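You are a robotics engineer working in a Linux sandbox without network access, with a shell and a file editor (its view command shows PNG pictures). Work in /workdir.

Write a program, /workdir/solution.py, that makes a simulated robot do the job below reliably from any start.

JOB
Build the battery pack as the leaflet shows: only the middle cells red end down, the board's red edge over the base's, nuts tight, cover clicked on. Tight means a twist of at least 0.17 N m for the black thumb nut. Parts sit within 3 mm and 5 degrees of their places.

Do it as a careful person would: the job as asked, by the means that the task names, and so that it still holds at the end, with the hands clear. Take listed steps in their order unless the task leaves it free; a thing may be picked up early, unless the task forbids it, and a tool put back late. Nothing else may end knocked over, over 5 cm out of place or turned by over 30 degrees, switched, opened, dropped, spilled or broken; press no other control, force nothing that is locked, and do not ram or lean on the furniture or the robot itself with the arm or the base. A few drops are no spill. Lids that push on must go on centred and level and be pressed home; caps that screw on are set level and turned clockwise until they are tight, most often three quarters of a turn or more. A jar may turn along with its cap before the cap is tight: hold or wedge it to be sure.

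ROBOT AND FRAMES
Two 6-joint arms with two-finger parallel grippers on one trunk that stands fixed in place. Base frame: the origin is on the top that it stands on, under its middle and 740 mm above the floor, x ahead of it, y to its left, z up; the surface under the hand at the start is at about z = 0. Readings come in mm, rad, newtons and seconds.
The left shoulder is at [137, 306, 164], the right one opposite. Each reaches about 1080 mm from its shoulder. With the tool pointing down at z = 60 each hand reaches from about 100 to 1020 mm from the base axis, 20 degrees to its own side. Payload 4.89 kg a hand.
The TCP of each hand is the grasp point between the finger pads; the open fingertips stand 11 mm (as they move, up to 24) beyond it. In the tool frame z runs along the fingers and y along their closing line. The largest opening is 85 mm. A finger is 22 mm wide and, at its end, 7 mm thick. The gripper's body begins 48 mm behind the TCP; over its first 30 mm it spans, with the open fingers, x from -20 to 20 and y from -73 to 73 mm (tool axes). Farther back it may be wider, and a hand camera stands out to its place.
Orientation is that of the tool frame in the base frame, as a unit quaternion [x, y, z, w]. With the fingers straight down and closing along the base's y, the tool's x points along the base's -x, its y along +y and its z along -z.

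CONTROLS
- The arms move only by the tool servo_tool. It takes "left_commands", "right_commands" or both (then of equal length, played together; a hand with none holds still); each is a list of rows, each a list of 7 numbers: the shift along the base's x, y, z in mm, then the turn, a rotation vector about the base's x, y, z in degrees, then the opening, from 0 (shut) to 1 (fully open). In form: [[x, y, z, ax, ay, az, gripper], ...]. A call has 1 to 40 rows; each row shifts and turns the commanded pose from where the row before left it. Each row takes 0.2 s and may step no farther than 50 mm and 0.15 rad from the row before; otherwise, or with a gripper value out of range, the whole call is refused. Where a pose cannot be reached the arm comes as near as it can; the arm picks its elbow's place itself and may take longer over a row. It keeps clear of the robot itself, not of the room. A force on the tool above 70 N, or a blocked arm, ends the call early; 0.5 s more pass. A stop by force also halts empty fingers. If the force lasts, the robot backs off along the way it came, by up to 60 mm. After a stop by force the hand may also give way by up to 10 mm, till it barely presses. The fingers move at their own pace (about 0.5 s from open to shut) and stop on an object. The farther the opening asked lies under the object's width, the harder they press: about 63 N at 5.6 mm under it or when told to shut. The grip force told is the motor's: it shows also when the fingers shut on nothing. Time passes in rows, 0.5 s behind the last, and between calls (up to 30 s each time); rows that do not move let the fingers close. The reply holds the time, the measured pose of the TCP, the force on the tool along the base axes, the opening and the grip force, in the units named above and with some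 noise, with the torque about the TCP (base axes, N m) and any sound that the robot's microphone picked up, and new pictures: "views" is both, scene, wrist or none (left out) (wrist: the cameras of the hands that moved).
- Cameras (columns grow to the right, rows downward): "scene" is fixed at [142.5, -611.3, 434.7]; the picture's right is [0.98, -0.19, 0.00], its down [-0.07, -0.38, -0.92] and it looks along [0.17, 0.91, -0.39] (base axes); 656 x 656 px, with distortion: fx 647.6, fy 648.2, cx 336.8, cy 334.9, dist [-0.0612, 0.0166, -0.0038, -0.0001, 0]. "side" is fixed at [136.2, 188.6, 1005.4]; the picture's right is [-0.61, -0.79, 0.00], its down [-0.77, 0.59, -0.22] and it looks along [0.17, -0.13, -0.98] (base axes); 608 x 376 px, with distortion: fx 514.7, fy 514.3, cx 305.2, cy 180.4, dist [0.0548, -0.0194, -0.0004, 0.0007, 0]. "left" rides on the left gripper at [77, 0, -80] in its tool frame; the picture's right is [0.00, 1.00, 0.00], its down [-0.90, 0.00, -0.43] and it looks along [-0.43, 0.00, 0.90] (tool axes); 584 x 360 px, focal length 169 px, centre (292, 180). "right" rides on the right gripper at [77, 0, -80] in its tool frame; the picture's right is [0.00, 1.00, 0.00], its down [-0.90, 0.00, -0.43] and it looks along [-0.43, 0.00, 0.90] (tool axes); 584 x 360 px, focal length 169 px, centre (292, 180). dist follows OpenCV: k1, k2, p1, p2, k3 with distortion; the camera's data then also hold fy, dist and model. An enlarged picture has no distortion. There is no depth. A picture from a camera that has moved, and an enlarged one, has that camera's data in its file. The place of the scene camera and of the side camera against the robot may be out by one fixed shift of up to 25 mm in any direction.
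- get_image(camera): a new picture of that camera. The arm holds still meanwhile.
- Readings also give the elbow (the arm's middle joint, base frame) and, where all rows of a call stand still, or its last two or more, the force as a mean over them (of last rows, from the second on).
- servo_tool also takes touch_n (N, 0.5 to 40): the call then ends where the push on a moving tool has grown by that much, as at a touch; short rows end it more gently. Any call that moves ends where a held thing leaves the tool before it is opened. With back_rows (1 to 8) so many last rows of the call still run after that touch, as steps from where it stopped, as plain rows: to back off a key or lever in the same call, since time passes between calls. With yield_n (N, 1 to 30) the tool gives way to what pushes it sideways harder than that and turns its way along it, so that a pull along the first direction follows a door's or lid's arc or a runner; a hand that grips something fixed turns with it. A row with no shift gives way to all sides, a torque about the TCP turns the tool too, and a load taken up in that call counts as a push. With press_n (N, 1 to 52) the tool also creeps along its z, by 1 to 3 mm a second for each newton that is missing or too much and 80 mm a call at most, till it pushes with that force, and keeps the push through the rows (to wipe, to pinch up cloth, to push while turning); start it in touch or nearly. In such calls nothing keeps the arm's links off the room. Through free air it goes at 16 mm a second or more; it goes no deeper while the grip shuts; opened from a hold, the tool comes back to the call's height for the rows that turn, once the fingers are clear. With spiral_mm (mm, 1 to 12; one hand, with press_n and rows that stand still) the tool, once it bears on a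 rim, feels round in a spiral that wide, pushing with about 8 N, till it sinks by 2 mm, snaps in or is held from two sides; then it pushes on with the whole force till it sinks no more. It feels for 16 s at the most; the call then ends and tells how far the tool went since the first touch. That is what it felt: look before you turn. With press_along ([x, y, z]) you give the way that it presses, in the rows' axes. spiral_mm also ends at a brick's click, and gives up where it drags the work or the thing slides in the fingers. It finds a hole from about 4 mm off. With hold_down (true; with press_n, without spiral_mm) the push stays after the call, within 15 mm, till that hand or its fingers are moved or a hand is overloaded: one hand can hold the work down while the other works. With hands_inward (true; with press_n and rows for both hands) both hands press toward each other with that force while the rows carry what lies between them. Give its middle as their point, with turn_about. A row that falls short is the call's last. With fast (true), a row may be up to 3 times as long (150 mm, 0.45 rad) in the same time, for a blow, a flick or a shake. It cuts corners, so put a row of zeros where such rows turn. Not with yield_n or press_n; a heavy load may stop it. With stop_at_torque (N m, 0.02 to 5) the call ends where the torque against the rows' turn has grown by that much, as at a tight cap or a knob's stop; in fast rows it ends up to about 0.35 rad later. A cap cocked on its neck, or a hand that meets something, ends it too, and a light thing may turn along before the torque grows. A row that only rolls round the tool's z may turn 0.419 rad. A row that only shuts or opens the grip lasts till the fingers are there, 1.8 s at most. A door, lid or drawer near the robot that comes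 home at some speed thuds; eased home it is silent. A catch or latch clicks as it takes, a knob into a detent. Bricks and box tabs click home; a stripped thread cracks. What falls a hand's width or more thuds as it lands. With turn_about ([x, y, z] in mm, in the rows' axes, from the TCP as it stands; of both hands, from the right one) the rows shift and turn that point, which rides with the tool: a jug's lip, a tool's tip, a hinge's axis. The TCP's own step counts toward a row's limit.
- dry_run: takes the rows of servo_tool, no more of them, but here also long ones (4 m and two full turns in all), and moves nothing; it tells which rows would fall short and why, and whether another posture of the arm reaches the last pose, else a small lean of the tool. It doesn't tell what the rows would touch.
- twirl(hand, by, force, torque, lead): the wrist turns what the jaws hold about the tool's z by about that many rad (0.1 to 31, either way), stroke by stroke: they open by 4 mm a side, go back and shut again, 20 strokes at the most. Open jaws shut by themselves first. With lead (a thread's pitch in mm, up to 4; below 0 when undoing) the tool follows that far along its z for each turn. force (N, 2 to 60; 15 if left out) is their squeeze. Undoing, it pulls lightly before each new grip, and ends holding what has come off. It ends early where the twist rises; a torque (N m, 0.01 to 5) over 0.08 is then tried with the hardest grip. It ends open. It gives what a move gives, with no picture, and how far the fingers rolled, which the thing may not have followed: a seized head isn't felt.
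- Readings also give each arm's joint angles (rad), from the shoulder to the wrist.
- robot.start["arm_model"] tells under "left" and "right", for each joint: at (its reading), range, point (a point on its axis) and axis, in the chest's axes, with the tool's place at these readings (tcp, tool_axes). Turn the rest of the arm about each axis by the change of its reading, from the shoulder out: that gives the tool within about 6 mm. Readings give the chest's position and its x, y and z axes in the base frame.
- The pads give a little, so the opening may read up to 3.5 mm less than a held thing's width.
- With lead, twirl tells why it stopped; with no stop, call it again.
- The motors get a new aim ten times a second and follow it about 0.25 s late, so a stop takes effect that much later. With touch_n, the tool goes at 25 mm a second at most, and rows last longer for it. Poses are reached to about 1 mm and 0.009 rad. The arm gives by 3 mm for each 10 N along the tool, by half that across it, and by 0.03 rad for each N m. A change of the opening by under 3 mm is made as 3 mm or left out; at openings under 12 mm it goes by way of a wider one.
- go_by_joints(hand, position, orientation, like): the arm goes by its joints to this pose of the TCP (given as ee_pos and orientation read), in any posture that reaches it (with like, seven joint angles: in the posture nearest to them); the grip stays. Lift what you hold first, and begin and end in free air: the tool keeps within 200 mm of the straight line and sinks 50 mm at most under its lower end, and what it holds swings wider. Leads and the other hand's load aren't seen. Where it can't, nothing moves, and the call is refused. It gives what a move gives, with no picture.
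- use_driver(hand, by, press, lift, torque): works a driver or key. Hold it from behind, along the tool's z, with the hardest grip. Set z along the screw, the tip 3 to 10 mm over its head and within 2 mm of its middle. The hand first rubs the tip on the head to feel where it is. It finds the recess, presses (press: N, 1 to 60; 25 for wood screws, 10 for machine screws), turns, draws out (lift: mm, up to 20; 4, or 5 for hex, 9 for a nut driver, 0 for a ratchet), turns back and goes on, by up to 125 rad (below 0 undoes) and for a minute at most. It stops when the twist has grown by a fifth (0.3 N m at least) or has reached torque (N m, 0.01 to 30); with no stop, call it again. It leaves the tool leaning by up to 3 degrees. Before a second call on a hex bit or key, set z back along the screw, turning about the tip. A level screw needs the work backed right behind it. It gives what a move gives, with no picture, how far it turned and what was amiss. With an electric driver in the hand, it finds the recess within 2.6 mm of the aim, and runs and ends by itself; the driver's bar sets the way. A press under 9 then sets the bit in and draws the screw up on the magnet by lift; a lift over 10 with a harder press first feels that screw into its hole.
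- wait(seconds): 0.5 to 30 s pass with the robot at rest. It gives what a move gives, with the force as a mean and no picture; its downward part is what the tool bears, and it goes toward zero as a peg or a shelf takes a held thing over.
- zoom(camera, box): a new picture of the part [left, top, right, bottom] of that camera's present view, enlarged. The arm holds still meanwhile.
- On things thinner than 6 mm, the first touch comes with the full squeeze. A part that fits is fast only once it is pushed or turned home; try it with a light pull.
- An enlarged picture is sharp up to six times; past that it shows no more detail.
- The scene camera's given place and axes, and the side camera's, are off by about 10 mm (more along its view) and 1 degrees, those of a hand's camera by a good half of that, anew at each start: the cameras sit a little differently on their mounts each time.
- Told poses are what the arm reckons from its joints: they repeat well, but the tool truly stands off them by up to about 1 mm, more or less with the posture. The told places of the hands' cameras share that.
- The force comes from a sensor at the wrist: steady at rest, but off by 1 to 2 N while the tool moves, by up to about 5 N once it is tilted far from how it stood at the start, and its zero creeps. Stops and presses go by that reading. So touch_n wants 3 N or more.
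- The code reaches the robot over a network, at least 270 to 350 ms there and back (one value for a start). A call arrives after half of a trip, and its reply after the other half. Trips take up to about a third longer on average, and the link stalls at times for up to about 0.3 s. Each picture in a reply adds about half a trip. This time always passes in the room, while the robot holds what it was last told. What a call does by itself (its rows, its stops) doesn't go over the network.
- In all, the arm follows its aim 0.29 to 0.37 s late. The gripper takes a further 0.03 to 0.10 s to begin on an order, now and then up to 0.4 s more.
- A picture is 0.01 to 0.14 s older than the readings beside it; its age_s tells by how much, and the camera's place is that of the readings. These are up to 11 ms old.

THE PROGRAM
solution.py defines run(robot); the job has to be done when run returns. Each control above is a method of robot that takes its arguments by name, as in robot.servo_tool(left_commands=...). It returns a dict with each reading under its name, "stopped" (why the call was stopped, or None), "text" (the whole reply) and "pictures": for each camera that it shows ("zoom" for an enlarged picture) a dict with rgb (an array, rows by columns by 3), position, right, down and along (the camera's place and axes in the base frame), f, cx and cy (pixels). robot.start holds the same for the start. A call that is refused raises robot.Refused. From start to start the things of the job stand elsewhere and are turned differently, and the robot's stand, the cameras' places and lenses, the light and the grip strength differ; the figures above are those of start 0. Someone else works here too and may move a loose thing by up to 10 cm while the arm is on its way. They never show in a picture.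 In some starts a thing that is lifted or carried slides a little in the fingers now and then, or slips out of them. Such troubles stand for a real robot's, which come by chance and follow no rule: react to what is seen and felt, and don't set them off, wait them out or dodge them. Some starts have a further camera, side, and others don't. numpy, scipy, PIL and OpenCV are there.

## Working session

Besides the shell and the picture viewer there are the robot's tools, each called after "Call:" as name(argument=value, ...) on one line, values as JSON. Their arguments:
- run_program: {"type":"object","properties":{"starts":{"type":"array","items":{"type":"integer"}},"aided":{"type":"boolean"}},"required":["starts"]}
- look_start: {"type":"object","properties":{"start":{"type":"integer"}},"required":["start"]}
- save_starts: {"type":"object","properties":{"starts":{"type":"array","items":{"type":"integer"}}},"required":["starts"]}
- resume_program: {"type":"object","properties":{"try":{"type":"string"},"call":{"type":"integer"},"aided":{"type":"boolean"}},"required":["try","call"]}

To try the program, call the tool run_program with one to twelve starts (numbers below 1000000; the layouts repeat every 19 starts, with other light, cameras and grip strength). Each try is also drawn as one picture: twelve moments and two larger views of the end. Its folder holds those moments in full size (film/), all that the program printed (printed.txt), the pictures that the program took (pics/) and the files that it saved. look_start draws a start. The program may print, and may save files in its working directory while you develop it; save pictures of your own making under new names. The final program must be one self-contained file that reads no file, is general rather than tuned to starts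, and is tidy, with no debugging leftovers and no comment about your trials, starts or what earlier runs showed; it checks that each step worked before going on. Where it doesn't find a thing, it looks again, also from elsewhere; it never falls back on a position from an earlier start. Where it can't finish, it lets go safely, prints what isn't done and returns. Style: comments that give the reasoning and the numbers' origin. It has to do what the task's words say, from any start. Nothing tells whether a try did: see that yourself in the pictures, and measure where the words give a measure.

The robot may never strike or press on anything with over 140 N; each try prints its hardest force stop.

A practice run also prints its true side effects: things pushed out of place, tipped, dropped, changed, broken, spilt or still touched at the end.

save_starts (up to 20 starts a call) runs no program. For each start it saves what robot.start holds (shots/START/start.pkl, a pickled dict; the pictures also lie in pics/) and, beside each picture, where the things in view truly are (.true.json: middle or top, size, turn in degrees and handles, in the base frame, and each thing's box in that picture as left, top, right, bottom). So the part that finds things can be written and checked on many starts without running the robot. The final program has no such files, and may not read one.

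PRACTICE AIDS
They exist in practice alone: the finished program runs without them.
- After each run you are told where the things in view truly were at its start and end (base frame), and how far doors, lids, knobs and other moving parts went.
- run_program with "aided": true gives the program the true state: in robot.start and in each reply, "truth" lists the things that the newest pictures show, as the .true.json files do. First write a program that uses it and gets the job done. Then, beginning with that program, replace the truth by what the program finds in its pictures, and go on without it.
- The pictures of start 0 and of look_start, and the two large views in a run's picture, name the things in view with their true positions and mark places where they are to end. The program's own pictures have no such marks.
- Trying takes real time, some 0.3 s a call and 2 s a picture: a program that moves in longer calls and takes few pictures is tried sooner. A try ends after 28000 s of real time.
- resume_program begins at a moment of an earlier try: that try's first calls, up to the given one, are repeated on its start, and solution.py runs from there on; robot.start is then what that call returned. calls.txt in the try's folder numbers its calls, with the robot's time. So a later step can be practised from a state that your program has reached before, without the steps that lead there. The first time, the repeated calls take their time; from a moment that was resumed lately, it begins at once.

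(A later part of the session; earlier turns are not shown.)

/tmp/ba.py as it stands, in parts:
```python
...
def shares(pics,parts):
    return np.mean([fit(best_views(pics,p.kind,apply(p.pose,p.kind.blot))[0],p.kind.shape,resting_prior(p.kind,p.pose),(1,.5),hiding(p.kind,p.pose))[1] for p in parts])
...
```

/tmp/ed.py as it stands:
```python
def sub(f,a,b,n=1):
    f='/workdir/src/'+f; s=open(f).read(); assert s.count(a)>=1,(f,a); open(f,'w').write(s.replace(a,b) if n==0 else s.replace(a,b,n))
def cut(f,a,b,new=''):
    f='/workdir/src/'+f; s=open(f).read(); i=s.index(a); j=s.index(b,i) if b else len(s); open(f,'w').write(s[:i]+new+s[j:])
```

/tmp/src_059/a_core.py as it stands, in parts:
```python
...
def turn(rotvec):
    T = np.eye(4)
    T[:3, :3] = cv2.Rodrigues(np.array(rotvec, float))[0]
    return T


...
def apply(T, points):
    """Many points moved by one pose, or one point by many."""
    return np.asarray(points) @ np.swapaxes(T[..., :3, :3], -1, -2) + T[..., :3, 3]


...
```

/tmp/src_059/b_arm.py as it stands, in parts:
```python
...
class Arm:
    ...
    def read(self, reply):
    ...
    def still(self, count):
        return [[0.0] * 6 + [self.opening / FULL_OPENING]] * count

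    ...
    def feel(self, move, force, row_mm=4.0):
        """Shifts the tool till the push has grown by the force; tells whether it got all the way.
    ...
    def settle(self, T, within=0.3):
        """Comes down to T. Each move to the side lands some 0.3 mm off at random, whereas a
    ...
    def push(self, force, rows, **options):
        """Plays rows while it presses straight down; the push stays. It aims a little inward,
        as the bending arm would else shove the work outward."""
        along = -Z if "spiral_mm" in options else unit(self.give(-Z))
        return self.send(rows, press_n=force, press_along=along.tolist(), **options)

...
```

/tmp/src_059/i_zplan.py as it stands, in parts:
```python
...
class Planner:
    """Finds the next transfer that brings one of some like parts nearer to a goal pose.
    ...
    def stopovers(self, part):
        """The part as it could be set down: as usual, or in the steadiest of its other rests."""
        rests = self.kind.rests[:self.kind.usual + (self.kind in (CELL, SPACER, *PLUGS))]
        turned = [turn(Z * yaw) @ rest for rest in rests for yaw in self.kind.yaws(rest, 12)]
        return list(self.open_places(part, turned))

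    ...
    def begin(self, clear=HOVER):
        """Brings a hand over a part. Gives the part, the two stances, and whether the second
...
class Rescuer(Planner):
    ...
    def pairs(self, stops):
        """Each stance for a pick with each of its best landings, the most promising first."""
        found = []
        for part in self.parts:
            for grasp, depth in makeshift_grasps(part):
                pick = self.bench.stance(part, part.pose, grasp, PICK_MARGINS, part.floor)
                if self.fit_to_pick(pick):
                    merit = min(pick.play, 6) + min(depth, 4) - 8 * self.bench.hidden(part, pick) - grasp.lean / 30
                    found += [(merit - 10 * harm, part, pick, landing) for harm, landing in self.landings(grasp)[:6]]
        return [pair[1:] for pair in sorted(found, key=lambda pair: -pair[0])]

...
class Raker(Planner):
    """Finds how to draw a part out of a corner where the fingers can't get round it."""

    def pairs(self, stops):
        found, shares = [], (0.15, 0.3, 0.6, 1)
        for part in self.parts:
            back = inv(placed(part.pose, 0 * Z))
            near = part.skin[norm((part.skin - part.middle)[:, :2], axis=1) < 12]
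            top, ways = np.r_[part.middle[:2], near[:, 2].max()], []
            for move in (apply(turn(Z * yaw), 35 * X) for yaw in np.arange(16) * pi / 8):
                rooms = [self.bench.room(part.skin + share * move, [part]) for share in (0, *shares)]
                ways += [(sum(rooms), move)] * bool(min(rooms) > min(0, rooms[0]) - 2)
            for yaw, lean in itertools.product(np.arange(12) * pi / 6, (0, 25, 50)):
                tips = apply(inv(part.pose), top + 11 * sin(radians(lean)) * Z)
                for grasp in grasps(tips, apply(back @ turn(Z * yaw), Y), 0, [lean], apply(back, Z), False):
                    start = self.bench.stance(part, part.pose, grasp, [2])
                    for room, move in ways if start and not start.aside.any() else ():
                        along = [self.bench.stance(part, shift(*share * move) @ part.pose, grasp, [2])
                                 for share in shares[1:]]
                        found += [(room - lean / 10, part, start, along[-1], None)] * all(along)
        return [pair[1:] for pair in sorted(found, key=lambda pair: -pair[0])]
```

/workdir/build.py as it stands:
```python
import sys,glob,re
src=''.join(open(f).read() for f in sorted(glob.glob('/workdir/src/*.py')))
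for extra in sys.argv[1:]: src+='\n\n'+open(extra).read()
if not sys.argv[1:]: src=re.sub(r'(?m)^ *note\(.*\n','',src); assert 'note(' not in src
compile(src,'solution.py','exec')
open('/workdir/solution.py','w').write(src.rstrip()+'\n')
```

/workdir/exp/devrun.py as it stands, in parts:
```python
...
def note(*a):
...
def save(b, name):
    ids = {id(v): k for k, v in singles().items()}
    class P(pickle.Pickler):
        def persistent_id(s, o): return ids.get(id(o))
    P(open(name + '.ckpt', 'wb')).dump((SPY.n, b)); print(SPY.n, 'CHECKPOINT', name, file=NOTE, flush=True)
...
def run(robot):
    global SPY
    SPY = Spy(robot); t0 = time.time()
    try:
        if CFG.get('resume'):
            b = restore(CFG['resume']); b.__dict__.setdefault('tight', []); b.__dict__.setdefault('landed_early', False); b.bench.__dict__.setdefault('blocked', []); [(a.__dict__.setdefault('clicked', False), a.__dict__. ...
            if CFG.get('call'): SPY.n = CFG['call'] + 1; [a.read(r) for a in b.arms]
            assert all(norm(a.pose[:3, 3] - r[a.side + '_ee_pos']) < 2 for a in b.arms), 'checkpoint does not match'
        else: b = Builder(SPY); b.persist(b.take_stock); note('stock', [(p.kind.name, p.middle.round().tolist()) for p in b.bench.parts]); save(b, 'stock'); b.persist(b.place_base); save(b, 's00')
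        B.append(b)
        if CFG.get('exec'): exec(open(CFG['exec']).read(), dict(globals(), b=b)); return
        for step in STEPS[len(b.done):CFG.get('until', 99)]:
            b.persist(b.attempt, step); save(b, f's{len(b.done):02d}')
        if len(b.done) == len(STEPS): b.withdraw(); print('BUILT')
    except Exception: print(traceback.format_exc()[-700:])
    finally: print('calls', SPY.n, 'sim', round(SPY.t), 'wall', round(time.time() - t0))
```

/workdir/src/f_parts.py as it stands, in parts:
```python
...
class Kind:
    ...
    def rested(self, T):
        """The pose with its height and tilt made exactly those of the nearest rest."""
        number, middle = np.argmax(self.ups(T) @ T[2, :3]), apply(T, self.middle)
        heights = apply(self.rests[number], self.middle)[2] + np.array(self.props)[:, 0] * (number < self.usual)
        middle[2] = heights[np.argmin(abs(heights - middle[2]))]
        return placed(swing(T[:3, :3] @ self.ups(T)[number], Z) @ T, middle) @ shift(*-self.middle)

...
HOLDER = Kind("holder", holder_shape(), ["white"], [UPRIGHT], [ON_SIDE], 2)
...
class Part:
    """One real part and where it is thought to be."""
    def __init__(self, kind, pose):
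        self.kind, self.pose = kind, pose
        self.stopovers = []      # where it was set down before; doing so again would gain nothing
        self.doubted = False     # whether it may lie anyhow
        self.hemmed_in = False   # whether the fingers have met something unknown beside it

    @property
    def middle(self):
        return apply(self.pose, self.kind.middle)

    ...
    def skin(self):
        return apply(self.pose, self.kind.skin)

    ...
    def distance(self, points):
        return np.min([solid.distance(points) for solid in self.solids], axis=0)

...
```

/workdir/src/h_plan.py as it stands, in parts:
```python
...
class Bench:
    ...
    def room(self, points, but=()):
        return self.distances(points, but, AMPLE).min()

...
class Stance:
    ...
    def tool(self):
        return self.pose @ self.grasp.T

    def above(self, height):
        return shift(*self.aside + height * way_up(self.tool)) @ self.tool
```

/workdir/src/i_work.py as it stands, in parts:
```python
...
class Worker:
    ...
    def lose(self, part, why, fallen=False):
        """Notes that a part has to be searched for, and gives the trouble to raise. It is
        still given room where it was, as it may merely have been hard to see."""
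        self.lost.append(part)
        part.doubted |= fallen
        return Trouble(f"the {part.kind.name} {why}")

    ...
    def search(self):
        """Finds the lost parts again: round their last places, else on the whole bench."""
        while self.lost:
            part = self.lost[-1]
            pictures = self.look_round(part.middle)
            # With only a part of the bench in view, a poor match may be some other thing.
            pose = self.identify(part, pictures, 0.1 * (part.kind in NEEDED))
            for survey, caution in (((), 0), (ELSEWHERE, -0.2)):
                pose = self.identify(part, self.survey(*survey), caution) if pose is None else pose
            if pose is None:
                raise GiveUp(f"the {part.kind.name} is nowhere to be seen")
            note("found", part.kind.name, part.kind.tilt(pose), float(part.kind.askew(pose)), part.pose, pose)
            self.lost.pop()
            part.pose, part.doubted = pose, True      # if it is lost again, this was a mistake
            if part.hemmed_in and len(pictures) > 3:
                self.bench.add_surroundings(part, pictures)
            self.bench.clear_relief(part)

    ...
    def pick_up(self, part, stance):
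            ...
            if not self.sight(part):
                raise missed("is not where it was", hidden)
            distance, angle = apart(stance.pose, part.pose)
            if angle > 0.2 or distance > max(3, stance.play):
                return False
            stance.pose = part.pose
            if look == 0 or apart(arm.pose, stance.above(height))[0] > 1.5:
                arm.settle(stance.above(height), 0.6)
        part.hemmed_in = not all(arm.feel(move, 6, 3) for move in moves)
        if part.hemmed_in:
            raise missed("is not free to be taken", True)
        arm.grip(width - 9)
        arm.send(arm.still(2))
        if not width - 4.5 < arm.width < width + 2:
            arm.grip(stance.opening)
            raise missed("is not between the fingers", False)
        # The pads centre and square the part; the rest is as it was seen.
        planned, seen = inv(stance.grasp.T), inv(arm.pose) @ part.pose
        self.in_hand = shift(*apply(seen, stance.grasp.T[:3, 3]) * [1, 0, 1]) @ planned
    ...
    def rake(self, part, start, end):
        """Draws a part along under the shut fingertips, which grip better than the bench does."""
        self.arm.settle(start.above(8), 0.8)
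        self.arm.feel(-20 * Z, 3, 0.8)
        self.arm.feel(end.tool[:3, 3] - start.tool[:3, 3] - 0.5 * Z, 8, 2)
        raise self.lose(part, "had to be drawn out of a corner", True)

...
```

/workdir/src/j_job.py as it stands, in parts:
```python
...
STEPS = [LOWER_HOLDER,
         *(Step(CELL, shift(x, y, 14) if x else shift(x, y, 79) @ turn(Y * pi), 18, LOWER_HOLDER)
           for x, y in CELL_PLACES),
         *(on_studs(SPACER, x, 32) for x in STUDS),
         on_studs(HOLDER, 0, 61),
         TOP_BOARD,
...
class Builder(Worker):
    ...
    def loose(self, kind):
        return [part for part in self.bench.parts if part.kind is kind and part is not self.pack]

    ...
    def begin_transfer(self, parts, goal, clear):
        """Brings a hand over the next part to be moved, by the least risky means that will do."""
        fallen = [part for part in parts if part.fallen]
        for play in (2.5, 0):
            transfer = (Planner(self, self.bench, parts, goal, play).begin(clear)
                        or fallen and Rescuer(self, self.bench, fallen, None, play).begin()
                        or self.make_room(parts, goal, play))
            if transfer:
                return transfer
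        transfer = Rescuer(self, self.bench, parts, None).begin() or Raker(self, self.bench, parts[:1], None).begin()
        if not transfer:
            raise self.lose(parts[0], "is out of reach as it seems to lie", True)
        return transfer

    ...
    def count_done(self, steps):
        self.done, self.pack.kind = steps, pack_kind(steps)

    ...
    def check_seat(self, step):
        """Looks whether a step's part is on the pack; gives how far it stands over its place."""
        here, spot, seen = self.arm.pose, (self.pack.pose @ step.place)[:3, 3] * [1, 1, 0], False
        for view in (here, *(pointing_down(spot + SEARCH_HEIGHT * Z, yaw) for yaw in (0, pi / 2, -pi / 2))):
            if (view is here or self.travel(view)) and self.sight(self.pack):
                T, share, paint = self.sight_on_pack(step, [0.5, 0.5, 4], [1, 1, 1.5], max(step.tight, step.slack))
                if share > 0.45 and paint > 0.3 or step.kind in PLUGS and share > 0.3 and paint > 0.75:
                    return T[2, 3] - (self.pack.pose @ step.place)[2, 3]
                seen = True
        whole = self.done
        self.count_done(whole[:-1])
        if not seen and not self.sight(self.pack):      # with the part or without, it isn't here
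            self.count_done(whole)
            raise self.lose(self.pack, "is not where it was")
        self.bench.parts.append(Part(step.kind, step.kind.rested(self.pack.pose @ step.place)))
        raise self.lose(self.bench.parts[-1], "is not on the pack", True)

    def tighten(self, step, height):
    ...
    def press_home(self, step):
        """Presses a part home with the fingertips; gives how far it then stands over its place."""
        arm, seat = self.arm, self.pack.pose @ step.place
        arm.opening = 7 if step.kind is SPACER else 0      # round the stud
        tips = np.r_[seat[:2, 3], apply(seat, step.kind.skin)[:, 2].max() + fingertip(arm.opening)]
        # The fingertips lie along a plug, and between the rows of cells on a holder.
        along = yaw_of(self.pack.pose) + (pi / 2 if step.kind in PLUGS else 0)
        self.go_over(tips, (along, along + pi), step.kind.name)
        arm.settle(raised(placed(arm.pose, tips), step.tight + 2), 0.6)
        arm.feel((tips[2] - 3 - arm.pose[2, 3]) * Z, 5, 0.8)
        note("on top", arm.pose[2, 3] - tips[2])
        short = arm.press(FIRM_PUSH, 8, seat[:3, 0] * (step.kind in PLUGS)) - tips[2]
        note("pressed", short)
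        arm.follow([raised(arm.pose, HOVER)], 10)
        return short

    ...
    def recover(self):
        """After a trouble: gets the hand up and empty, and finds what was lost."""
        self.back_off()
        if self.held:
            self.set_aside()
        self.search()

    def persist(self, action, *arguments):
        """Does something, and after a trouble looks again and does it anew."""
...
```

```bash
cd /workdir && cat > /tmp/e.py <<'EOF'
exec(open('/tmp/ed.py').read())
sub('f_parts.py','''        self.stopovers = []      # where it was set down before; doing so again would gain nothing
''','''        self.stopovers = []      # where it was brought before; doing so again would gain nothing
''')
sub('f_parts.py','''        self.hemmed_in = False   # whether the fingers have met something unknown beside it
''','''        self.snags = 0           # how often in a row the fingers have met something unknown beside it
''')
sub('i_work.py','if part.hemmed_in and len','if part.snags and len')
sub('i_work.py','''        part.hemmed_in = not all(arm.feel(move, 6, 3) for move in moves)
        if part.hemmed_in:
''','''        part.snags = 0 if all(arm.feel(move, 6, 3) for move in moves) else part.snags + 1
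        if part.snags:
''')
cut('i_work.py','''        self.arm.settle(start.above(8), 0.8)
''','''        raise self.lose(part, "had to be drawn''','''        arm, move = self.arm, end.tool[:3, 3] - start.tool[:3, 3]
        part.stopovers += [part.middle, part.middle + move]
        part.snags = 1
        arm.settle(start.above(8), 0.8)
        if not arm.feel(-20 * Z, 3, 0.8):
            arm.push(4, arm.still(4))
            note("rake from", part.middle, move, arm.force)
            arm.feel(move - 1.5 * Z, 12, 2)
            note("raked", arm.text)
''')
cut('i_zplan.py','''            for move in (apply(turn(Z * yaw), 35 * X)''','''            for yaw, lean in''','')
sub('i_zplan.py','''        found, shares = [], (0.15, 0.3, 0.6, 1)
''','''        found = []
''')
sub('i_zplan.py','''near[:, 2].max()], []''','''near[:, 2].max()], list(self.ways(part))''')
sub('i_zplan.py','''for share in shares[1:]]''','''for share in (0.3, 0.6, 1)]''')
sub('i_zplan.py','''where the fingers can't get round it."""

''','''where the fingers can't get round it."""

    def ways(self, part):
        """The untried shifts of a part, each with its room, less the relief that it would run into."""
        relief_points = self.bench.columns.data
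        near = relief_points[self.bench.columns.query_ball_point(part.middle, part.kind.radius + 35)]
        for move in (apply(turn(Z * yaw), 35 * X) for yaw in np.arange(16) * pi / 8):
            shifts = np.outer((0, 0.15, 0.3, 0.6, 1), move)
            rooms = [self.bench.room(part.skin + by, [part]) for by in shifts]
            met = np.any([part.distance(near - by) < -1.5 for by in shifts], axis=0).sum()
            untried = all(norm(part.middle + move - spot) > 20 for spot in part.stopovers[-8:])
            if untried and min(rooms) > min(0, rooms[0]) - 2:
                yield sum(rooms) - met / 5, move

''')
sub('j_job.py','''        for play in (2.5, 0):
            transfer = (Planner(self, self.bench, parts, goal, play).begin(clear)
''','''        stuck = [part for part in parts if part.snags > 2 and part.skin[:, 2].max() < 60]      # tall ones would topple
        for play in (2.5, 0):
            transfer = (play and stuck and Raker(self, self.bench, stuck, None).begin()
                        or Planner(self, self.bench, parts, goal, play).begin(clear)
''')
sub('j_job.py','''        self.bench.parts.append(Part(step.kind, step.kind.rested(self.pack.pose @ step.place)))
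        raise self.lose(self.bench.parts[-1], "is not on the pack", True)
''','''        raise self.missing(step)

    def missing(self, step):
        """Notes that a step's part is not on the pack after all, and gives the trouble to raise."""
        self.count_done([other for other in self.done if other is not step])
        self.bench.parts.append(Part(step.kind, step.kind.rested(self.pack.pose @ step.place)))
        return self.lose(self.bench.parts[-1], "is not on the pack", True)
''')
sub('j_job.py','''        arm.feel((tips[2] - 3 - arm.pose[2, 3]) * Z, 5, 0.8)
''','''        if arm.feel((tips[2] - 7 - arm.pose[2, 3]) * Z, 5, 0.8):
            raise self.missing(step)
''')
EOF
python /tmp/e.py; grep -h "on top" runs/059_*/notes.txt runs/04[89]*/notes.txt | awk '{print $6}' | sort -n | head -3; tail -42 src/i_zplan.py; grep -n -B3 -A12 "drawn out" runs/059_start220/notes.txt | cut -c1-170; n=$(grep "drawn out" runs/059_start220/notes.txt | cut -d' ' -f1); awk -v n=$n '$1>=n-2 && $1<=n' runs/059_start220/log.txt | cut -c1-330
```

```text
-0.99
-0.81
-0.61
                    merit = min(pick.play, 6) + min(depth, 4) - 8 * self.bench.hidden(part, pick) - grasp.lean / 30
                    found += [(merit - 10 * harm, part, pick, landing) for harm, landing in self.landings(grasp)[:6]]
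        return [pair[1:] for pair in sorted(found, key=lambda pair: -pair[0])]

    def transfers(self, arm, stops):
        for part, pick, landing in super().transfers(arm, stops):
            for put in self.puts(part, pick.grasp, landing):
                yield part, pick, put, None


class Raker(Planner):
    """Finds how to draw a part out of a corner where the fingers can't get round it."""

    def ways(self, part):
        """The untried shifts of a part, each with its room, less the relief that it would run into."""
        relief_points = self.bench.columns.data
        near = relief_points[self.bench.columns.query_ball_point(part.middle, part.kind.radius + 35)]
        for move in (apply(turn(Z * yaw), 35 * X) for yaw in np.arange(16) * pi / 8):
            shifts = np.outer((0, 0.15, 0.3, 0.6, 1), move)
            rooms = [self.bench.room(part.skin + by, [part]) for by in shifts]
            met = np.any([part.distance(near - by) < -1.5 for by in shifts], axis=0).sum()
            untried = all(norm(part.middle + move - spot) > 20 for spot in part.stopovers[-8:])
            if untried and min(rooms) > min(0, rooms[0]) - 2:
                yield sum(rooms) - met / 5, move

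    def pairs(self, stops):
        found = []
        for part in self.parts:
            back = inv(placed(part.pose, 0 * Z))
            near = part.skin[norm((part.skin - part.middle)[:, :2], axis=1) < 12]
            top, ways = np.r_[part.middle[:2], near[:, 2].max()], list(self.ways(part))
            for yaw, lean in itertools.product(np.arange(12) * pi / 6, (0, 25, 50)):
                tips = apply(inv(part.pose), top + 11 * sin(radians(lean)) * Z)
                for grasp in grasps(tips, apply(back @ turn(Z * yaw), Y), 0, [lean], apply(back, Z), False):
                    start = self.bench.stance(part, part.pose, grasp, [2])
                    for room, move in ways if start and not start.aside.any() else ():
                        along = [self.bench.stance(part, shift(*share * move) @ part.pose, grasp, [2])
                                 for share in (0.3, 0.6, 1)]
                        found += [(room - lean / 10, part, start, along[-1], None)] * all(along)
        return [pair[1:] for pair in sorted(found, key=lambda pair: -pair[0])]


242-1011 1771s w2496 on pack fuse 0.57 1.00 at [232.  207.2  92.4] d [ 0.02  0.1  -0.03] r [-0.09 -0.13 -0.13]
243-1011 CHECKPOINT s14
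244-1019 1810s w2569 chosen module left 1 25 2 2.50 [0. 0. 0.] 2 2.50
245:1024 1830s w2581 TROUBLE the module had to be drawn out of a corner
246-1056 1877s w2620 suspect module 1.94 0.00 at [ 65.8 122.1   7.2] d [0.01 0.04 0.19] r [-0.27  1.77 -0.17]
247-1056 1877s w2620 found module 0.00 0.00 at [ 65.8 122.1   7. ] d [-0.26 -1.76  0.  ] r [-0.    0.    0.59]
248-1064 1957s w2732 chosen module left 1 55 46 11.50 [0. 0. 0.] 36 6.50
249-1067 1971s w2740 sight module 0.99 1.00 at [ 65.1 122.8   7. ] d [-0.67  0.66 -0.03] r [ 0.    0.01 -0.23]
250-1071 1977s w2745 sight module 0.99 1.00 at [ 64.9 122.7   6.9] d [-0.17 -0.07 -0.03] r [-0.01  0.02  0.06]
251-1074 1985s w2749 gripped module 25.90 0.00 at [-10.5   0.4  13. ] d [ 0.11  0.4  -0.87] r [ 0.34  0.16 -0.43]
252-1080 2004s w2766 in hand module0.82 0.82 1.00 at [359.4 273.4  62.2] d [ 0.26 -0.5   0.52] r [ 0.03  3.   -0.01]
253-1087 2018s w2776 sight module 0.86 1.00 at [360.  273.1   9.6] d [-0.48  0.09 -0.11] r [ 0.03  0.04 -0.18]
254-1106 2049s w2814 chosen module left 2 135 46 11.50 [0. 0. 0.] 36 5.60
255-1108 2052s w2816 sight module 0.77 1.00 at [360.2 272.5   9.5] d [ 0.19 -0.63 -0.09] r [ 0.07  0.12 -0.07]
256-1111 2056s w2819 sight module 0.81 1.00 at [360.5 273.3   9.6] d [0.29 0.76 0.06] r [-0.01 -0.09 -0.45]
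257-1114 2062s w2822 gripped module 25.90 0.00 at [-7.2 -0.7 21.9] d [-0.95 -0.66 -0.61] r [-0.12 -0.05  0.09]
1022 1822s w2575 servo_tool {'left_commands': '3 rows sum [  0.     0.   -10.11   0.     0.     0.  ] g2.0'} => left_ee_pos: [59.4, 122.7, 48.8] | left_wrist_force: [0.9, -1.8, 0.2] | left_moment: [0.27, 0.13, 0.11] | left_grip_width: 1.9
1023 1825s w2578 servo_tool {'left_commands': '27 rows sum [  0.   0. -20.   0.   0.   0.] g2.0', 'touch_n': 3} => left_ee_pos: [59.4, 122.5, 38.5] | left_wrist_force: [1.0, -1.7, 0.7] | left_moment: [0.25, 0.18, 0.09] | left_grip_width: 1.9 | stopped in row 15 (left hand): the force on the tool changed by as much as was asked; 
1024 1830s w2581 servo_tool {'left_commands': '20 rows sum [ 0.  35.  -0.5  0.   0.   0. ] g2.0', 'touch_n': 8} => left_ee_pos: [59.1, 156.2, 38.2] | left_wrist_force: [0.8, -1.9, 0.0] | left_moment: [0.27, 0.09, 0.1] | left_grip_width: 1.9
```

```bash
cd /workdir && sed -i "s/p.__dict__.setdefault('hemmed_in', False)/p.__dict__.setdefault('snags', 0)/" exp/devrun.py && echo '{"keep":0,"until":1}' > cfg.json && python build.py exp/devrun.py
```

```text
(no output)
```

Call:
run_program(starts=[231])

```text
start 231: the program ran to its end; ended at 244 s after 185 calls; force stops 0; side effects: none; picture: runs/062_start231/film.png
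truly, at the start (base frame, mm): battery pack base middle [216.0, 13.0, 44.0], turned -179.0 degrees; cell holder middle [118.0, 262.0, 9.0], turned 157.0 degrees; cell holder middle [288.0, 156.0, 9.0], turned -94.0 degrees; teal cell middle [205.0, -138.0, 38.0], turned 102.0 degrees; teal cell middle [196.0, -97.0, 38.0], turned 172.0 degrees; teal cell middle [241.0, -87.0, 38.0], turned -48.0 degrees; teal cell middle [258.0, -170.0, 38.0], turned 22.0 degrees; teal cell middle [250.0, -129.0, 38.0], turned 92.0 degrees; blue spacer middle [182.0, 114.0, 15.0], turned -176.0 degrees; blue spacer middle [207.0, 187.0, 15.0], turned 154.0 degrees; green contact board middle [403.0, -172.0, 17.0], turned 0.0 degrees; black thumb nut middle [425.0, 104.0, 8.0], turned 100.0 degrees; black thumb nut middle [316.0, 62.0, 8.0], turned 164.0 degrees; yellow blade fuse middle [318.0, -238.0, 3.0], turned -115.0 degrees; purple balance module middle [108.0, -127.0, 7.0], turned -3.0 degrees; orange pack cover middle [412.0, 243.0, 66.0], turned -109.0 degrees
truly, at the end (base frame, mm): battery pack base middle [216.0, 13.0, 44.0], turned -179.0 degrees; cell holder middle [216.0, 13.0, 23.0], turned -179.0 degrees; cell holder middle [288.0, 156.0, 9.0], turned -94.0 degrees; teal cell middle [205.0, -138.0, 38.0], turned 102.0 degrees; teal cell middle [196.0, -97.0, 38.0], turned 172.0 degrees; teal cell middle [19.0, -187.0, 32.0], turned -47.0 degrees; teal cell middle [241.0, -87.0, 38.0], turned -48.0 degrees; teal cell middle [258.0, -170.0, 38.0], turned 22.0 degrees; teal cell middle [250.0, -129.0, 38.0], turned 92.0 degrees; blue spacer middle [182.0, 114.0, 15.0], turned -176.0 degrees; blue spacer middle [207.0, 187.0, 15.0], turned 154.0 degrees; green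 contact board middle [403.0, -172.0, 17.0], turned 0.0 degrees; black thumb nut middle [425.0, 104.0, 8.0], turned 100.0 degrees; black thumb nut middle [316.0, 62.0, 8.0], turned 164.0 degrees; yellow blade fuse middle [318.0, -238.0, 3.0], turned -115.0 degrees; purple balance module middle [108.0, -127.0, 7.0], turned -3.0 degrees
calls 185 sim 243 wall 165
```

```bash
cd /workdir && cat > exp/x231.py <<'EOF'
b.arm=[a for a in b.arms if a.side=='right'][0]; b.parked=[a for a in b.arms if a.side=='left']; b.arm.opening=0
m=min(b.loose(HOLDER),key=lambda p:p.middle[0]); m.pose=HOLDER.rested(b.pack.pose@STEPS[0].place); b.lose(m,'',True)
b.recover(); save(b,'found')
b.persist(b.attempt, STEPS[0])
print('DONE')
EOF
echo '{"resume":"/workdir/runs/062_start231/s00.ckpt","call":310,"exec":"/workdir/exp/x231.py","keep":0}' > cfg.json
```

```text
(no output)
```

Call:
resume_program(try="061_start231", call=310)

```text
start 231: the program ran to its end; ended at 998 s after 289 calls; force stops 0; side effects: none; picture: runs/063_start231/film.png
truly, at the start (base frame, mm): battery pack base middle [216.0, 13.0, 44.0], turned -179.0 degrees; cell holder middle [118.0, 262.0, 9.0], turned 157.0 degrees; cell holder middle [288.0, 156.0, 9.0], turned -94.0 degrees; teal cell middle [205.0, -138.0, 38.0], turned 102.0 degrees; teal cell middle [196.0, -97.0, 38.0], turned 172.0 degrees; teal cell middle [241.0, -87.0, 38.0], turned -48.0 degrees; teal cell middle [258.0, -170.0, 38.0], turned 22.0 degrees; teal cell middle [250.0, -129.0, 38.0], turned 92.0 degrees; blue spacer middle [182.0, 114.0, 15.0], turned -176.0 degrees; blue spacer middle [207.0, 187.0, 15.0], turned 154.0 degrees; green contact board middle [403.0, -172.0, 17.0], turned 0.0 degrees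; black thumb nut middle [425.0, 104.0, 8.0], turned 100.0 degrees; black thumb nut middle [316.0, 62.0, 8.0], turned 164.0 degrees; yellow blade fuse middle [318.0, -238.0, 3.0], turned -115.0 degrees; purple balance module middle [108.0, -127.0, 7.0], turned -3.0 degrees; orange pack cover middle [412.0, 243.0, 66.0], turned -109.0 degrees
truly, at the end (base frame, mm): battery pack base middle [216.0, 13.0, 44.0], turned -179.0 degrees; cell holder middle [216.0, 14.0, 23.0], turned -180.0 degrees; cell holder middle [288.0, 156.0, 9.0], turned -94.0 degrees; teal cell middle [205.0, -138.0, 38.0], turned 102.0 degrees; teal cell middle [151.0, 269.0, 32.0], turned 179.0 degrees; teal cell middle [19.0, -187.0, 32.0], turned -47.0 degrees; teal cell middle [241.0, -88.0, 38.0], turned -48.0 degrees; teal cell middle [258.0, -170.0, 38.0], turned 22.0 degrees; teal cell middle [250.0, -129.0, 38.0], turned 92.0 degrees; blue spacer middle [182.0, 114.0, 15.0], turned -176.0 degrees; blue spacer middle [207.0, 187.0, 15.0], turned 154.0 degrees; green contact board middle [403.0, -172.0, 17.0], turned 0.0 degrees; black thumb nut middle [425.0, 104.0, 8.0], turned 100.0 degrees; black thumb nut middle [316.0, 62.0, 8.0], turned 164.0 degrees; yellow blade fuse middle [318.0, -238.0, 3.0], turned -115.0 degrees; purple balance module middle [108.0, -127.0, 7.0], turned -3.0 degrees
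Trouble: the holder is not free to be taken.
Trouble: the holder is not free to be taken.
Trouble: the holder is not free to be taken.
Trouble: the holder had to be drawn out of a corner.
DONE
calls 599 sim 998 wall 403
```

```bash
cd /workdir; grep -v "sight\|suspect" runs/063_start231/notes.txt | cut -c1-260
```

```text
343 518s w255 found holder 0.24 1.00 at [205.4 -37.1   9. ] d [-10.28 -50.23   8.96] r [   1.16   20.38 -169.69]
343 CHECKPOINT found
351 537s w269 chosen holder right 1 25 65 0.60 [0. 0. 0.] 68 6.10
360 555s w276 TROUBLE the holder is not free to be taken
392 605s w316 found holder 0.24 1.00 at [205.3 -37.1   9.1] d [-0.43 -0.01  0.49] r [  0.76 -42.64 174.82]
400 626s w333 chosen holder right 1 25 70 0.70 [0. 0. 0.] 68 6.10
406 643s w341 TROUBLE the holder is not free to be taken
438 696s w380 found holder 0.24 1.00 at [205.4 -37.2   8.7] d [-0.36  0.32 -0.14] r [  0.75 -42.4  174.92]
452 726s w407 chosen cell right 1 0 38 11.20 [0. 0. 0.] 28 6.50
461 742s w416 gripped cell 18.10 0.00 at [ 0.3 -0.8  9.5] d [ 0.34 -0.75 -0.  ] r [-0.19 -0.61 -0.11]
466 751s w423 in hand cell0.92 0.92 0.69 at [149.6 271.4 120.3] d [-0.27  0.25 -0.13] r [ 0.26 -0.52 -0.08]
480 775s w441 chosen holder right 1 0 65 0.60 [0. 0. 0.] 68 6.30
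486 786s w446 TROUBLE the holder is not free to be taken
518 836s w485 found holder 0.24 1.00 at [205.3 -37.1   8.9] d [-0.46  0.32  0.22] r [  0.89 -42.44 174.85]
524 853s w499 chosen holder right 1 0 2 2.50 [0. 0. 0.] 2 1.70
529 867s w507 rake from [205.33 -39.22  17.66] [-35.   0.   0.] [-0.8  0.8  4.9]
530 872s w512 raked 
530 872s w512 TROUBLE the holder had to be drawn out of a corner
562 920s w551 found holder 0.24 1.00 at [170.8 -37.5   9. ] d [-34.51  -0.36   0.03] r [ 0.06 -0.04 -0.17]
568 933s w560 chosen holder right 0 0 65 3.90 [0. 0. 0.] 68 5.50
576 954s w571 gripped holder 58.10 0.00 at [20.2 -0.4 23.5] d [ 0.2  -0.43  0.13] r [ 0.1   0.26 -0.49]
584 966s w587 in hand holder0.94 0.94 0.97 at [215.8  13.4 108.3] d [-0.32  0.07  0.01] r [ 0.05 -0.02 -0.18]
593 982s w600 settled holder 0.00 0.00 at [195.9  13.1 115.5] d [-0.36 -0.33 -0.14] r [-0.2   0.06 -0.11]
596 994s w611 down -0.04 [-0.3 -0.7  0.8]
599 998s w615 on pack holder 0.96 1.00 at [216.3  13.4  14. ] d [0.12 0.13 0.11] r [ 0.33 -0.29 -0.22]
```

```bash
cd /workdir && python build.py && cp solution.py /tmp/final_064.py && echo '{"keep":0,"drop":0.13}' > cfg.json && python build.py exp/devrun.py
```

```text
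(no output)
```

Call:
run_program(starts=[300,301,302,303,304,305])

```text
start 300: the program ran to its end; ended at 2049 s after 1165 calls; force stops 0; side effects: none; picture: runs/064_start300/film.png
truly, at the start (base frame, mm): battery pack base middle [182.0, 118.0, 44.0], turned -145.0 degrees; cell holder middle [177.0, 284.0, 9.0], turned -29.0 degrees; cell holder middle [328.0, 166.0, 9.0], turned -113.0 degrees; teal cell middle [280.0, -97.0, 38.0], turned 102.0 degrees; teal cell middle [271.0, -56.0, 38.0], turned 172.0 degrees; teal cell middle [111.0, -61.0, 32.0], turned -149.0 degrees; teal cell middle [316.0, -46.0, 38.0], turned -48.0 degrees; teal cell middle [334.0, -128.0, 38.0], turned 22.0 degrees; teal cell middle [325.0, -87.0, 38.0], turned 92.0 degrees; blue spacer middle [406.0, 132.0, 15.0], turned 113.0 degrees; blue spacer middle [215.0, -182.0, 15.0], turned -100.0 degrees; green contact board middle [430.0, -153.0, 20.0], turned 75.0 degrees; black thumb nut middle [450.0, 153.0, 8.0], turned -126.0 degrees; black thumb nut middle [426.0, 69.0, 8.0], turned 71.0 degrees; yellow blade fuse middle [162.0, -28.0, 3.0], turned -19.0 degrees; purple balance module middle [327.0, -199.0, 7.0], turned 101.0 degrees
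truly, at the end (base frame, mm): battery pack base middle [180.0, 117.0, 44.0], turned -147.0 degrees; cell holder middle [179.0, 118.0, 70.0], turned 33.0 degrees; cell holder middle [180.0, 118.0, 23.0], turned -147.0 degrees; teal cell middle [150.0, 119.0, 46.0], turned 103.0 degrees; teal cell middle [189.0, 103.0, 46.0], turned 158.0 degrees; teal cell middle [169.0, 90.0, 46.0], turned -132.0 degrees; teal cell middle [190.0, 145.0, 46.0], turned -54.0 degrees; teal cell middle [170.0, 132.0, 46.0], turned 0.0 degrees; teal cell middle [209.0, 116.0, 46.0], turned 112.0 degrees; blue spacer middle [218.0, 143.0, 46.0], turned 117.0 degrees; blue spacer middle [140.0, 92.0, 46.0], turned -111.0 degrees; green contact board middle [179.0, 117.0, 86.0], turned -147.0 degrees; black thumb nut middle [140.0, 91.0, 89.0], turned -172.0 degrees; black thumb nut middle [219.0, 143.0, 89.0], turned 8.0 degrees; yellow blade fuse middle [166.0, 109.0, 95.0], turned 33.0 degrees; purple balance module middle [192.0, 126.0, 96.0], turned 33.0 degrees
injected board
Trouble: the board has slipped out.
injected module
Trouble: the module has slipped out.
BUILT
calls 1165 sim 2049 wall 2428

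start 301: the program ran to its end; ended at 2423 s after 1365 calls; force stops 0; side effects: none; picture: runs/064_start301/film.png
truly, at the start (base frame, mm): battery pack base middle [267.0, 67.0, 44.0], turned -92.0 degrees; cell holder middle [257.0, 257.0, 9.0], turned 126.0 degrees; cell holder middle [363.0, 245.0, 9.0], turned -90.0 degrees; teal cell middle [294.0, -112.0, 38.0], turned 73.0 degrees; teal cell middle [306.0, -72.0, 38.0], turned 143.0 degrees; teal cell middle [192.0, -102.0, 32.0], turned -65.0 degrees; teal cell middle [350.0, -86.0, 38.0], turned -77.0 degrees; teal cell middle [326.0, -166.0, 38.0], turned -7.0 degrees; teal cell middle [338.0, -126.0, 38.0], turned 63.0 degrees; blue spacer middle [161.0, 22.0, 15.0], turned 108.0 degrees; blue spacer middle [382.0, 62.0, 15.0], turned 17.0 degrees; green contact board middle [479.0, -140.0, 7.0], turned 78.0 degrees; black thumb nut middle [422.0, 128.0, 8.0], turned 41.0 degrees; black thumb nut middle [490.0, 128.0, 8.0], turned -46.0 degrees; yellow blade fuse middle [470.0, 68.0, 3.0], turned 124.0 degrees; purple balance module middle [160.0, 102.0, 7.0], turned 101.0 degrees
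truly, at the end (base frame, mm): battery pack base middle [267.0, 66.0, 44.0], turned -93.0 degrees; cell holder middle [267.0, 66.0, 23.0], turned 87.0 degrees; cell holder middle [267.0, 66.0, 70.0], turned -93.0 degrees; teal cell middle [286.0, 89.0, 46.0], turned 98.0 degrees; teal cell middle [284.0, 65.0, 46.0], turned 155.0 degrees; teal cell middle [283.0, 41.0, 46.0], turned -66.0 degrees; teal cell middle [252.0, 91.0, 46.0], turned -82.0 degrees; teal cell middle [250.0, 67.0, 46.0], turned -8.0 degrees; teal cell middle [248.0, 43.0, 46.0], turned 115.0 degrees; blue spacer middle [270.0, 112.0, 46.0], turned 99.0 degrees; blue spacer middle [265.0, 18.0, 46.0], turned 27.0 degrees; green contact board middle [267.0, 65.0, 86.0], turned -93.0 degrees; black thumb nut middle [270.0, 113.0, 89.0], turned -35.0 degrees; black thumb nut middle [265.0, 19.0, 89.0], turned -136.0 degrees; yellow blade fuse middle [266.0, 49.0, 95.0], turned 87.0 degrees; purple balance module middle [268.0, 81.0, 96.0], turned 87.0 degrees
injected cell
Trouble: the cell has slipped out.
Trouble: the right arm did not get through: stopped in row 5 (right hand): the held thing left the tool; the commanded pose is now the measured one.
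Trouble: the cell has slipped out.
injected holder
Trouble: the holder has slipped out.
Trouble: the right arm did not get through: stopped in row 6 (right hand): the held thing left the tool; the commanded pose is now the measured one.
Trouble: the board has slipped out.
Trouble: the nut is not where it was.
injected module
Trouble: the module has slipped out.
Trouble: the module is not on the pack.
Trouble: the right arm did not get through: stopped in row 5 (right hand): the held thing left the tool; the commanded pose is now the measured one.
Trouble: the cover has slipped out.
BUILT
calls 1365 sim 2423 wall 2710

start 302: the program ran to its end; ended at 2521 s after 1641 calls; force stops 0; side effects: none; picture: runs/064_start302/film.png
truly, at the start (base frame, mm): battery pack base middle [232.0, 46.0, 44.0], turned 33.0 degrees; cell holder middle [186.0, 283.0, 9.0], turned 99.0 degrees; cell holder middle [345.0, 257.0, 9.0], turned -84.0 degrees; teal cell middle [299.0, -139.0, 38.0], turned 97.0 degrees; teal cell middle [294.0, -98.0, 38.0], turned 167.0 degrees; teal cell middle [78.0, -87.0, 32.0], turned 39.0 degrees; teal cell middle [339.0, -92.0, 38.0], turned -53.0 degrees; teal cell middle [350.0, -175.0, 38.0], turned 17.0 degrees; teal cell middle [345.0, -133.0, 38.0], turned 87.0 degrees; blue spacer middle [241.0, -97.0, 15.0], turned -175.0 degrees; blue spacer middle [477.0, 65.0, 15.0], turned -26.0 degrees; green contact board middle [466.0, -130.0, 14.0], turned 73.0 degrees; black thumb nut middle [367.0, 76.0, 8.0], turned 102.0 degrees; black thumb nut middle [434.0, 87.0, 8.0], turned 72.0 degrees; yellow blade fuse middle [255.0, 183.0, 3.0], turned 106.0 degrees; purple balance module middle [185.0, -174.0,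 7.0], turned 89.0 degrees
truly, at the end (base frame, mm): battery pack base middle [272.0, 54.0, 44.0], turned 32.0 degrees; cell holder middle [273.0, 54.0, 70.0], turned 32.0 degrees; cell holder middle [272.0, 54.0, 23.0], turned -148.0 degrees; teal cell middle [284.0, 81.0, 46.0], turned 83.0 degrees; teal cell middle [282.0, 39.0, 46.0], turned 152.0 degrees; teal cell middle [243.0, 56.0, 46.0], turned 87.0 degrees; teal cell middle [263.0, 68.0, 46.0], turned -115.0 degrees; teal cell middle [302.0, 52.0, 46.0], turned 72.0 degrees; teal cell middle [261.0, 26.0, 46.0], turned 77.0 degrees; blue spacer middle [312.0, 79.0, 46.0], turned 176.0 degrees; blue spacer middle [232.0, 29.0, 46.0], turned -31.0 degrees; green contact board middle [272.0, 54.0, 86.0], turned 32.0 degrees; black thumb nut middle [312.0, 79.0, 89.0], turned 44.0 degrees; black thumb nut middle [232.0, 29.0, 89.0], turned 4.0 degrees; yellow blade fuse middle [286.0, 62.0, 95.0], turned -148.0 degrees; purple balance module middle [259.0, 45.0, 96.0], turned -148.0 degrees
injected cell
Trouble: the cell has slipped out.
Trouble: the cell is not on the pack.
Trouble: the cell is not where it was.
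injected spacer
Trouble: the spacer has slipped out.
injected fuse
Trouble: the fuse has slipped out.
Trouble: the right arm did not get through: stopped in row 16 (right hand): the held thing left the tool; the commanded pose is now the measured one.
Trouble: the module has slipped out.
BUILT
calls 1641 sim 2521 wall 2802

start 303: the program ran to its end; ended at 2526 s after 1518 calls; force stops 0; side effects: none; picture: runs/064_start303/film.png
truly, at the start (base frame, mm): battery pack base middle [285.0, 58.0, 44.0], turned -80.0 degrees; cell holder middle [338.0, 217.0, 9.0], turned -33.0 degrees; cell holder middle [151.0, 56.0, 9.0], turned -56.0 degrees; teal cell middle [275.0, -122.0, 38.0], turned 99.0 degrees; teal cell middle [269.0, -81.0, 38.0], turned 169.0 degrees; teal cell middle [134.0, -78.0, 32.0], turned 64.0 degrees; teal cell middle [314.0, -73.0, 38.0], turned -51.0 degrees; teal cell middle [327.0, -156.0, 38.0], turned 19.0 degrees; teal cell middle [321.0, -115.0, 38.0], turned 89.0 degrees; blue spacer middle [182.0, 170.0, 15.0], turned -18.0 degrees; blue spacer middle [442.0, -220.0, 15.0], turned 170.0 degrees; green contact board middle [439.0, -69.0, 19.0], turned -20.0 degrees; black thumb nut middle [456.0, 126.0, 8.0], turned 77.0 degrees; black thumb nut middle [497.0, 41.0, 8.0], turned -49.0 degrees; purple balance module middle [400.0, -183.0, 7.0], turned -148.0 degrees; orange pack cover middle [463.0, 248.0, 66.0], turned -87.0 degrees
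truly, at the end (base frame, mm): battery pack base middle [285.0, 57.0, 44.0], turned -83.0 degrees; cell holder middle [286.0, 56.0, 23.0], turned -83.0 degrees; cell holder middle [286.0, 56.0, 70.0], turned -83.0 degrees; teal cell middle [306.0, 34.0, 46.0], turned 103.0 degrees; teal cell middle [269.0, 54.0, 46.0], turned 133.0 degrees; teal cell middle [266.0, 78.0, 46.0], turned -141.0 degrees; teal cell middle [272.0, 30.0, 46.0], turned -55.0 degrees; teal cell middle [303.0, 59.0, 46.0], turned 19.0 degrees; teal cell middle [300.0, 82.0, 46.0], turned 64.0 degrees; blue spacer middle [280.0, 104.0, 46.0], turned -24.0 degrees; blue spacer middle [291.0, 10.0, 46.0], turned -169.0 degrees; green contact board middle [286.0, 56.0, 86.0], turned -83.0 degrees; black thumb nut middle [291.0, 10.0, 89.0], turned -34.0 degrees; black thumb nut middle [280.0, 103.0, 89.0], turned -162.0 degrees; purple balance module middle [284.0, 72.0, 96.0], turned 97.0 degrees; orange pack cover middle [285.0, 57.0, 73.0], turned -83.0 degrees
injected holder
Trouble: the holder has slipped out.
injected cell
Trouble: the cell has slipped out.
Trouble: the cell is not on the pack.
injected nut
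Trouble: the nut has slipped out.
injected nut
Trouble: the nut has slipped out.
injected fuse
Trouble: the fuse has slipped out.
injected module
BUILT
calls 1518 sim 2526 wall 2767

start 304: the program ran to its end; ended at 3804 s after 2325 calls; force stops 0; side effects: none; picture: runs/064_start304/film.png
truly, at the start (base frame, mm): battery pack base middle [252.0, 118.0, 44.0], turned -84.0 degrees; cell holder middle [342.0, 246.0, 9.0], turned -176.0 degrees; cell holder middle [341.0, 380.0, 9.0], turned 83.0 degrees; teal cell middle [178.0, -38.0, 38.0], turned 82.0 degrees; teal cell middle [184.0, 3.0, 38.0], turned 152.0 degrees; teal cell middle [177.0, -157.0, 32.0], turned -12.0 degrees; teal cell middle [266.0, 12.0, 32.0], turned -156.0 degrees; teal cell middle [217.0, -86.0, 38.0], turned 2.0 degrees; teal cell middle [223.0, -45.0, 38.0], turned 72.0 degrees; blue spacer middle [238.0, 287.0, 15.0], turned 85.0 degrees; blue spacer middle [306.0, -117.0, 15.0], turned 15.0 degrees; green contact board middle [452.0, -39.0, 16.0], turned 176.0 degrees; black thumb nut middle [418.0, 160.0, 8.0], turned 79.0 degrees; black thumb nut middle [478.0, 221.0, 8.0], turned -55.0 degrees; yellow blade fuse middle [346.0, -25.0, 3.0], turned -99.0 degrees; purple balance module middle [145.0, 109.0, 7.0], turned 10.0 degrees
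truly, at the end (base frame, mm): battery pack base middle [269.0, 111.0, 44.0], turned -65.0 degrees; cell holder middle [269.0, 111.0, 70.0], turned 115.0 degrees; cell holder middle [269.0, 111.0, 23.0], turned 115.0 degrees; teal cell middle [275.0, 140.0, 46.0], turned 116.0 degrees; teal cell middle [253.0, 103.0, 46.0], turned 144.0 degrees; teal cell middle [243.0, 125.0, 46.0], turned 11.0 degrees; teal cell middle [263.0, 82.0, 46.0], turned -144.0 degrees; teal cell middle [285.0, 118.0, 46.0], turned 28.0 degrees; teal cell middle [295.0, 97.0, 46.0], turned 82.0 degrees; blue spacer middle [250.0, 153.0, 46.0], turned 99.0 degrees; blue spacer middle [289.0, 68.0, 46.0], turned 141.0 degrees; green contact board middle [270.0, 110.0, 86.0], turned -65.0 degrees; black thumb nut middle [249.0, 154.0, 89.0], turned 27.0 degrees; black thumb nut middle [289.0, 68.0, 89.0], turned -112.0 degrees; yellow blade fuse middle [340.0, 552.0, 3.0], turned -54.0 degrees; purple balance module middle [145.0, 109.0, 7.0], turned 10.0 degrees
injected cell
Trouble: the cell has slipped out.
injected spacer
Trouble: the spacer has slipped out.
Trouble: the spacer is not on the pack.
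Trouble: the spacer is not free to be taken.
Trouble: the spacer is not free to be taken.
Trouble: the spacer had to be drawn out of a corner.
Trouble: the spacer had to be drawn out of a corner.
Trouble: the spacer had to be drawn out of a corner.
injected board
Trouble: the board has slipped out.
Trouble: the board is not on the pack.
injected fuse
Trouble: the fuse has slipped out.
Trouble: the fuse is not on the pack.
Trouble: the fuse had to be drawn out of a corner.
Trouble: the fuse is out of reach as it seems to lie.
Trouble: the left arm did not get through: it fell short.
Trouble: the fuse is out of reach as it seems to lie.
Trouble: the fuse is out of reach as it seems to lie.
Trouble: the fuse is out of reach as it seems to lie.
Trouble: the fuse is out of reach as it seems to lie.
Trouble: the fuse is out of reach as it seems to lie.
Trouble: the fuse is out of reach as it seems to lie.
Trouble: the fuse is out of reach as it seems to lie.
Trouble: the fuse is out of reach as it seems to lie.
Trouble: the fuse is out of reach as it seems to lie.
Traceback (most recent call last):
  File "solution.py", line 2965, in run
    b.persist(b.attempt, step); save(b, f's{len(b.done):02d}')
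    ~~~~~~~~~^^^^^^^^^^^^^^^^^
  File "solution.py", line 2868, in persist
    raise GiveUp("too many troubles in a row")
<run_path>.GiveUp: too many troubles in a row

calls 2325 sim 3775 wall 3684

start 305: the program ran to its end; ended at 2875 s after 1573 calls; force stops 0; side effects: none; picture: runs/064_start305/film.png
truly, at the start (base frame, mm): battery pack base middle [219.0, 76.0, 44.0], turned 6.0 degrees; cell holder middle [170.0, 257.0, 9.0], turned -45.0 degrees; cell holder middle [318.0, 299.0, 9.0], turned 110.0 degrees; teal cell middle [277.0, -103.0, 38.0], turned 95.0 degrees; teal cell middle [274.0, -61.0, 38.0], turned 165.0 degrees; teal cell middle [197.0, -175.0, 32.0], turned -78.0 degrees; teal cell middle [319.0, -57.0, 38.0], turned -55.0 degrees; teal cell middle [326.0, -141.0, 38.0], turned 15.0 degrees; teal cell middle [323.0, -99.0, 38.0], turned 85.0 degrees; blue spacer middle [325.0, 103.0, 15.0], turned 171.0 degrees; blue spacer middle [183.0, -129.0, 15.0], turned -26.0 degrees; green contact board middle [430.0, -98.0, 16.0], turned 147.0 degrees; black thumb nut middle [347.0, 161.0, 8.0], turned 119.0 degrees; black thumb nut middle [406.0, 97.0, 8.0], turned 79.0 degrees; yellow blade fuse middle [478.0, 69.0, 3.0], turned -32.0 degrees; purple balance module middle [457.0, 132.0, 7.0], turned -67.0 degrees
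truly, at the end (base frame, mm): battery pack base middle [227.0, 103.0, 44.0], turned 7.0 degrees; cell holder middle [228.0, 103.0, 23.0], turned 8.0 degrees; cell holder middle [227.0, 102.0, 70.0], turned -172.0 degrees; teal cell middle [254.0, 88.0, 46.0], turned 93.0 degrees; teal cell middle [225.0, 120.0, 46.0], turned 125.0 degrees; teal cell middle [206.0, 82.0, 46.0], turned -76.0 degrees; teal cell middle [249.0, 123.0, 46.0], turned -67.0 degrees; teal cell middle [229.0, 85.0, 46.0], turned 21.0 degrees; teal cell middle [201.0, 117.0, 46.0], turned 38.0 degrees; blue spacer middle [274.0, 109.0, 46.0], turned 165.0 degrees; blue spacer middle [180.0, 97.0, 46.0], turned -20.0 degrees; green contact board middle [227.0, 102.0, 86.0], turned 7.0 degrees; black thumb nut middle [180.0, 97.0, 89.0], turned 70.0 degrees; black thumb nut middle [274.0, 109.0, 89.0], turned 43.0 degrees; yellow blade fuse middle [243.0, 104.0, 95.0], turned 7.0 degrees; purple balance module middle [211.0, 100.0, 96.0], turned -173.0 degrees
injected cell
Trouble: the cell has slipped out.
Trouble: the cell is not on the pack.
injected cell
Trouble: the cell has slipped out.
injected spacer
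Trouble: the spacer has slipped out.
Trouble: the spacer is not on the pack.
Trouble: the right arm did not get through: stopped in row 13 (right hand): the held thing left the tool; the commanded pose is now the measured one.
Trouble: the module has slipped out.
Trouble: something is in the way under the module.
Trouble: something is in the way under the module.
injected module
Trouble: the module has slipped out.
Trouble: the module may not have stayed as it was put.
injected cover
Trouble: the cover has slipped out.
BUILT
calls 1573 sim 2875 wall 3261
```

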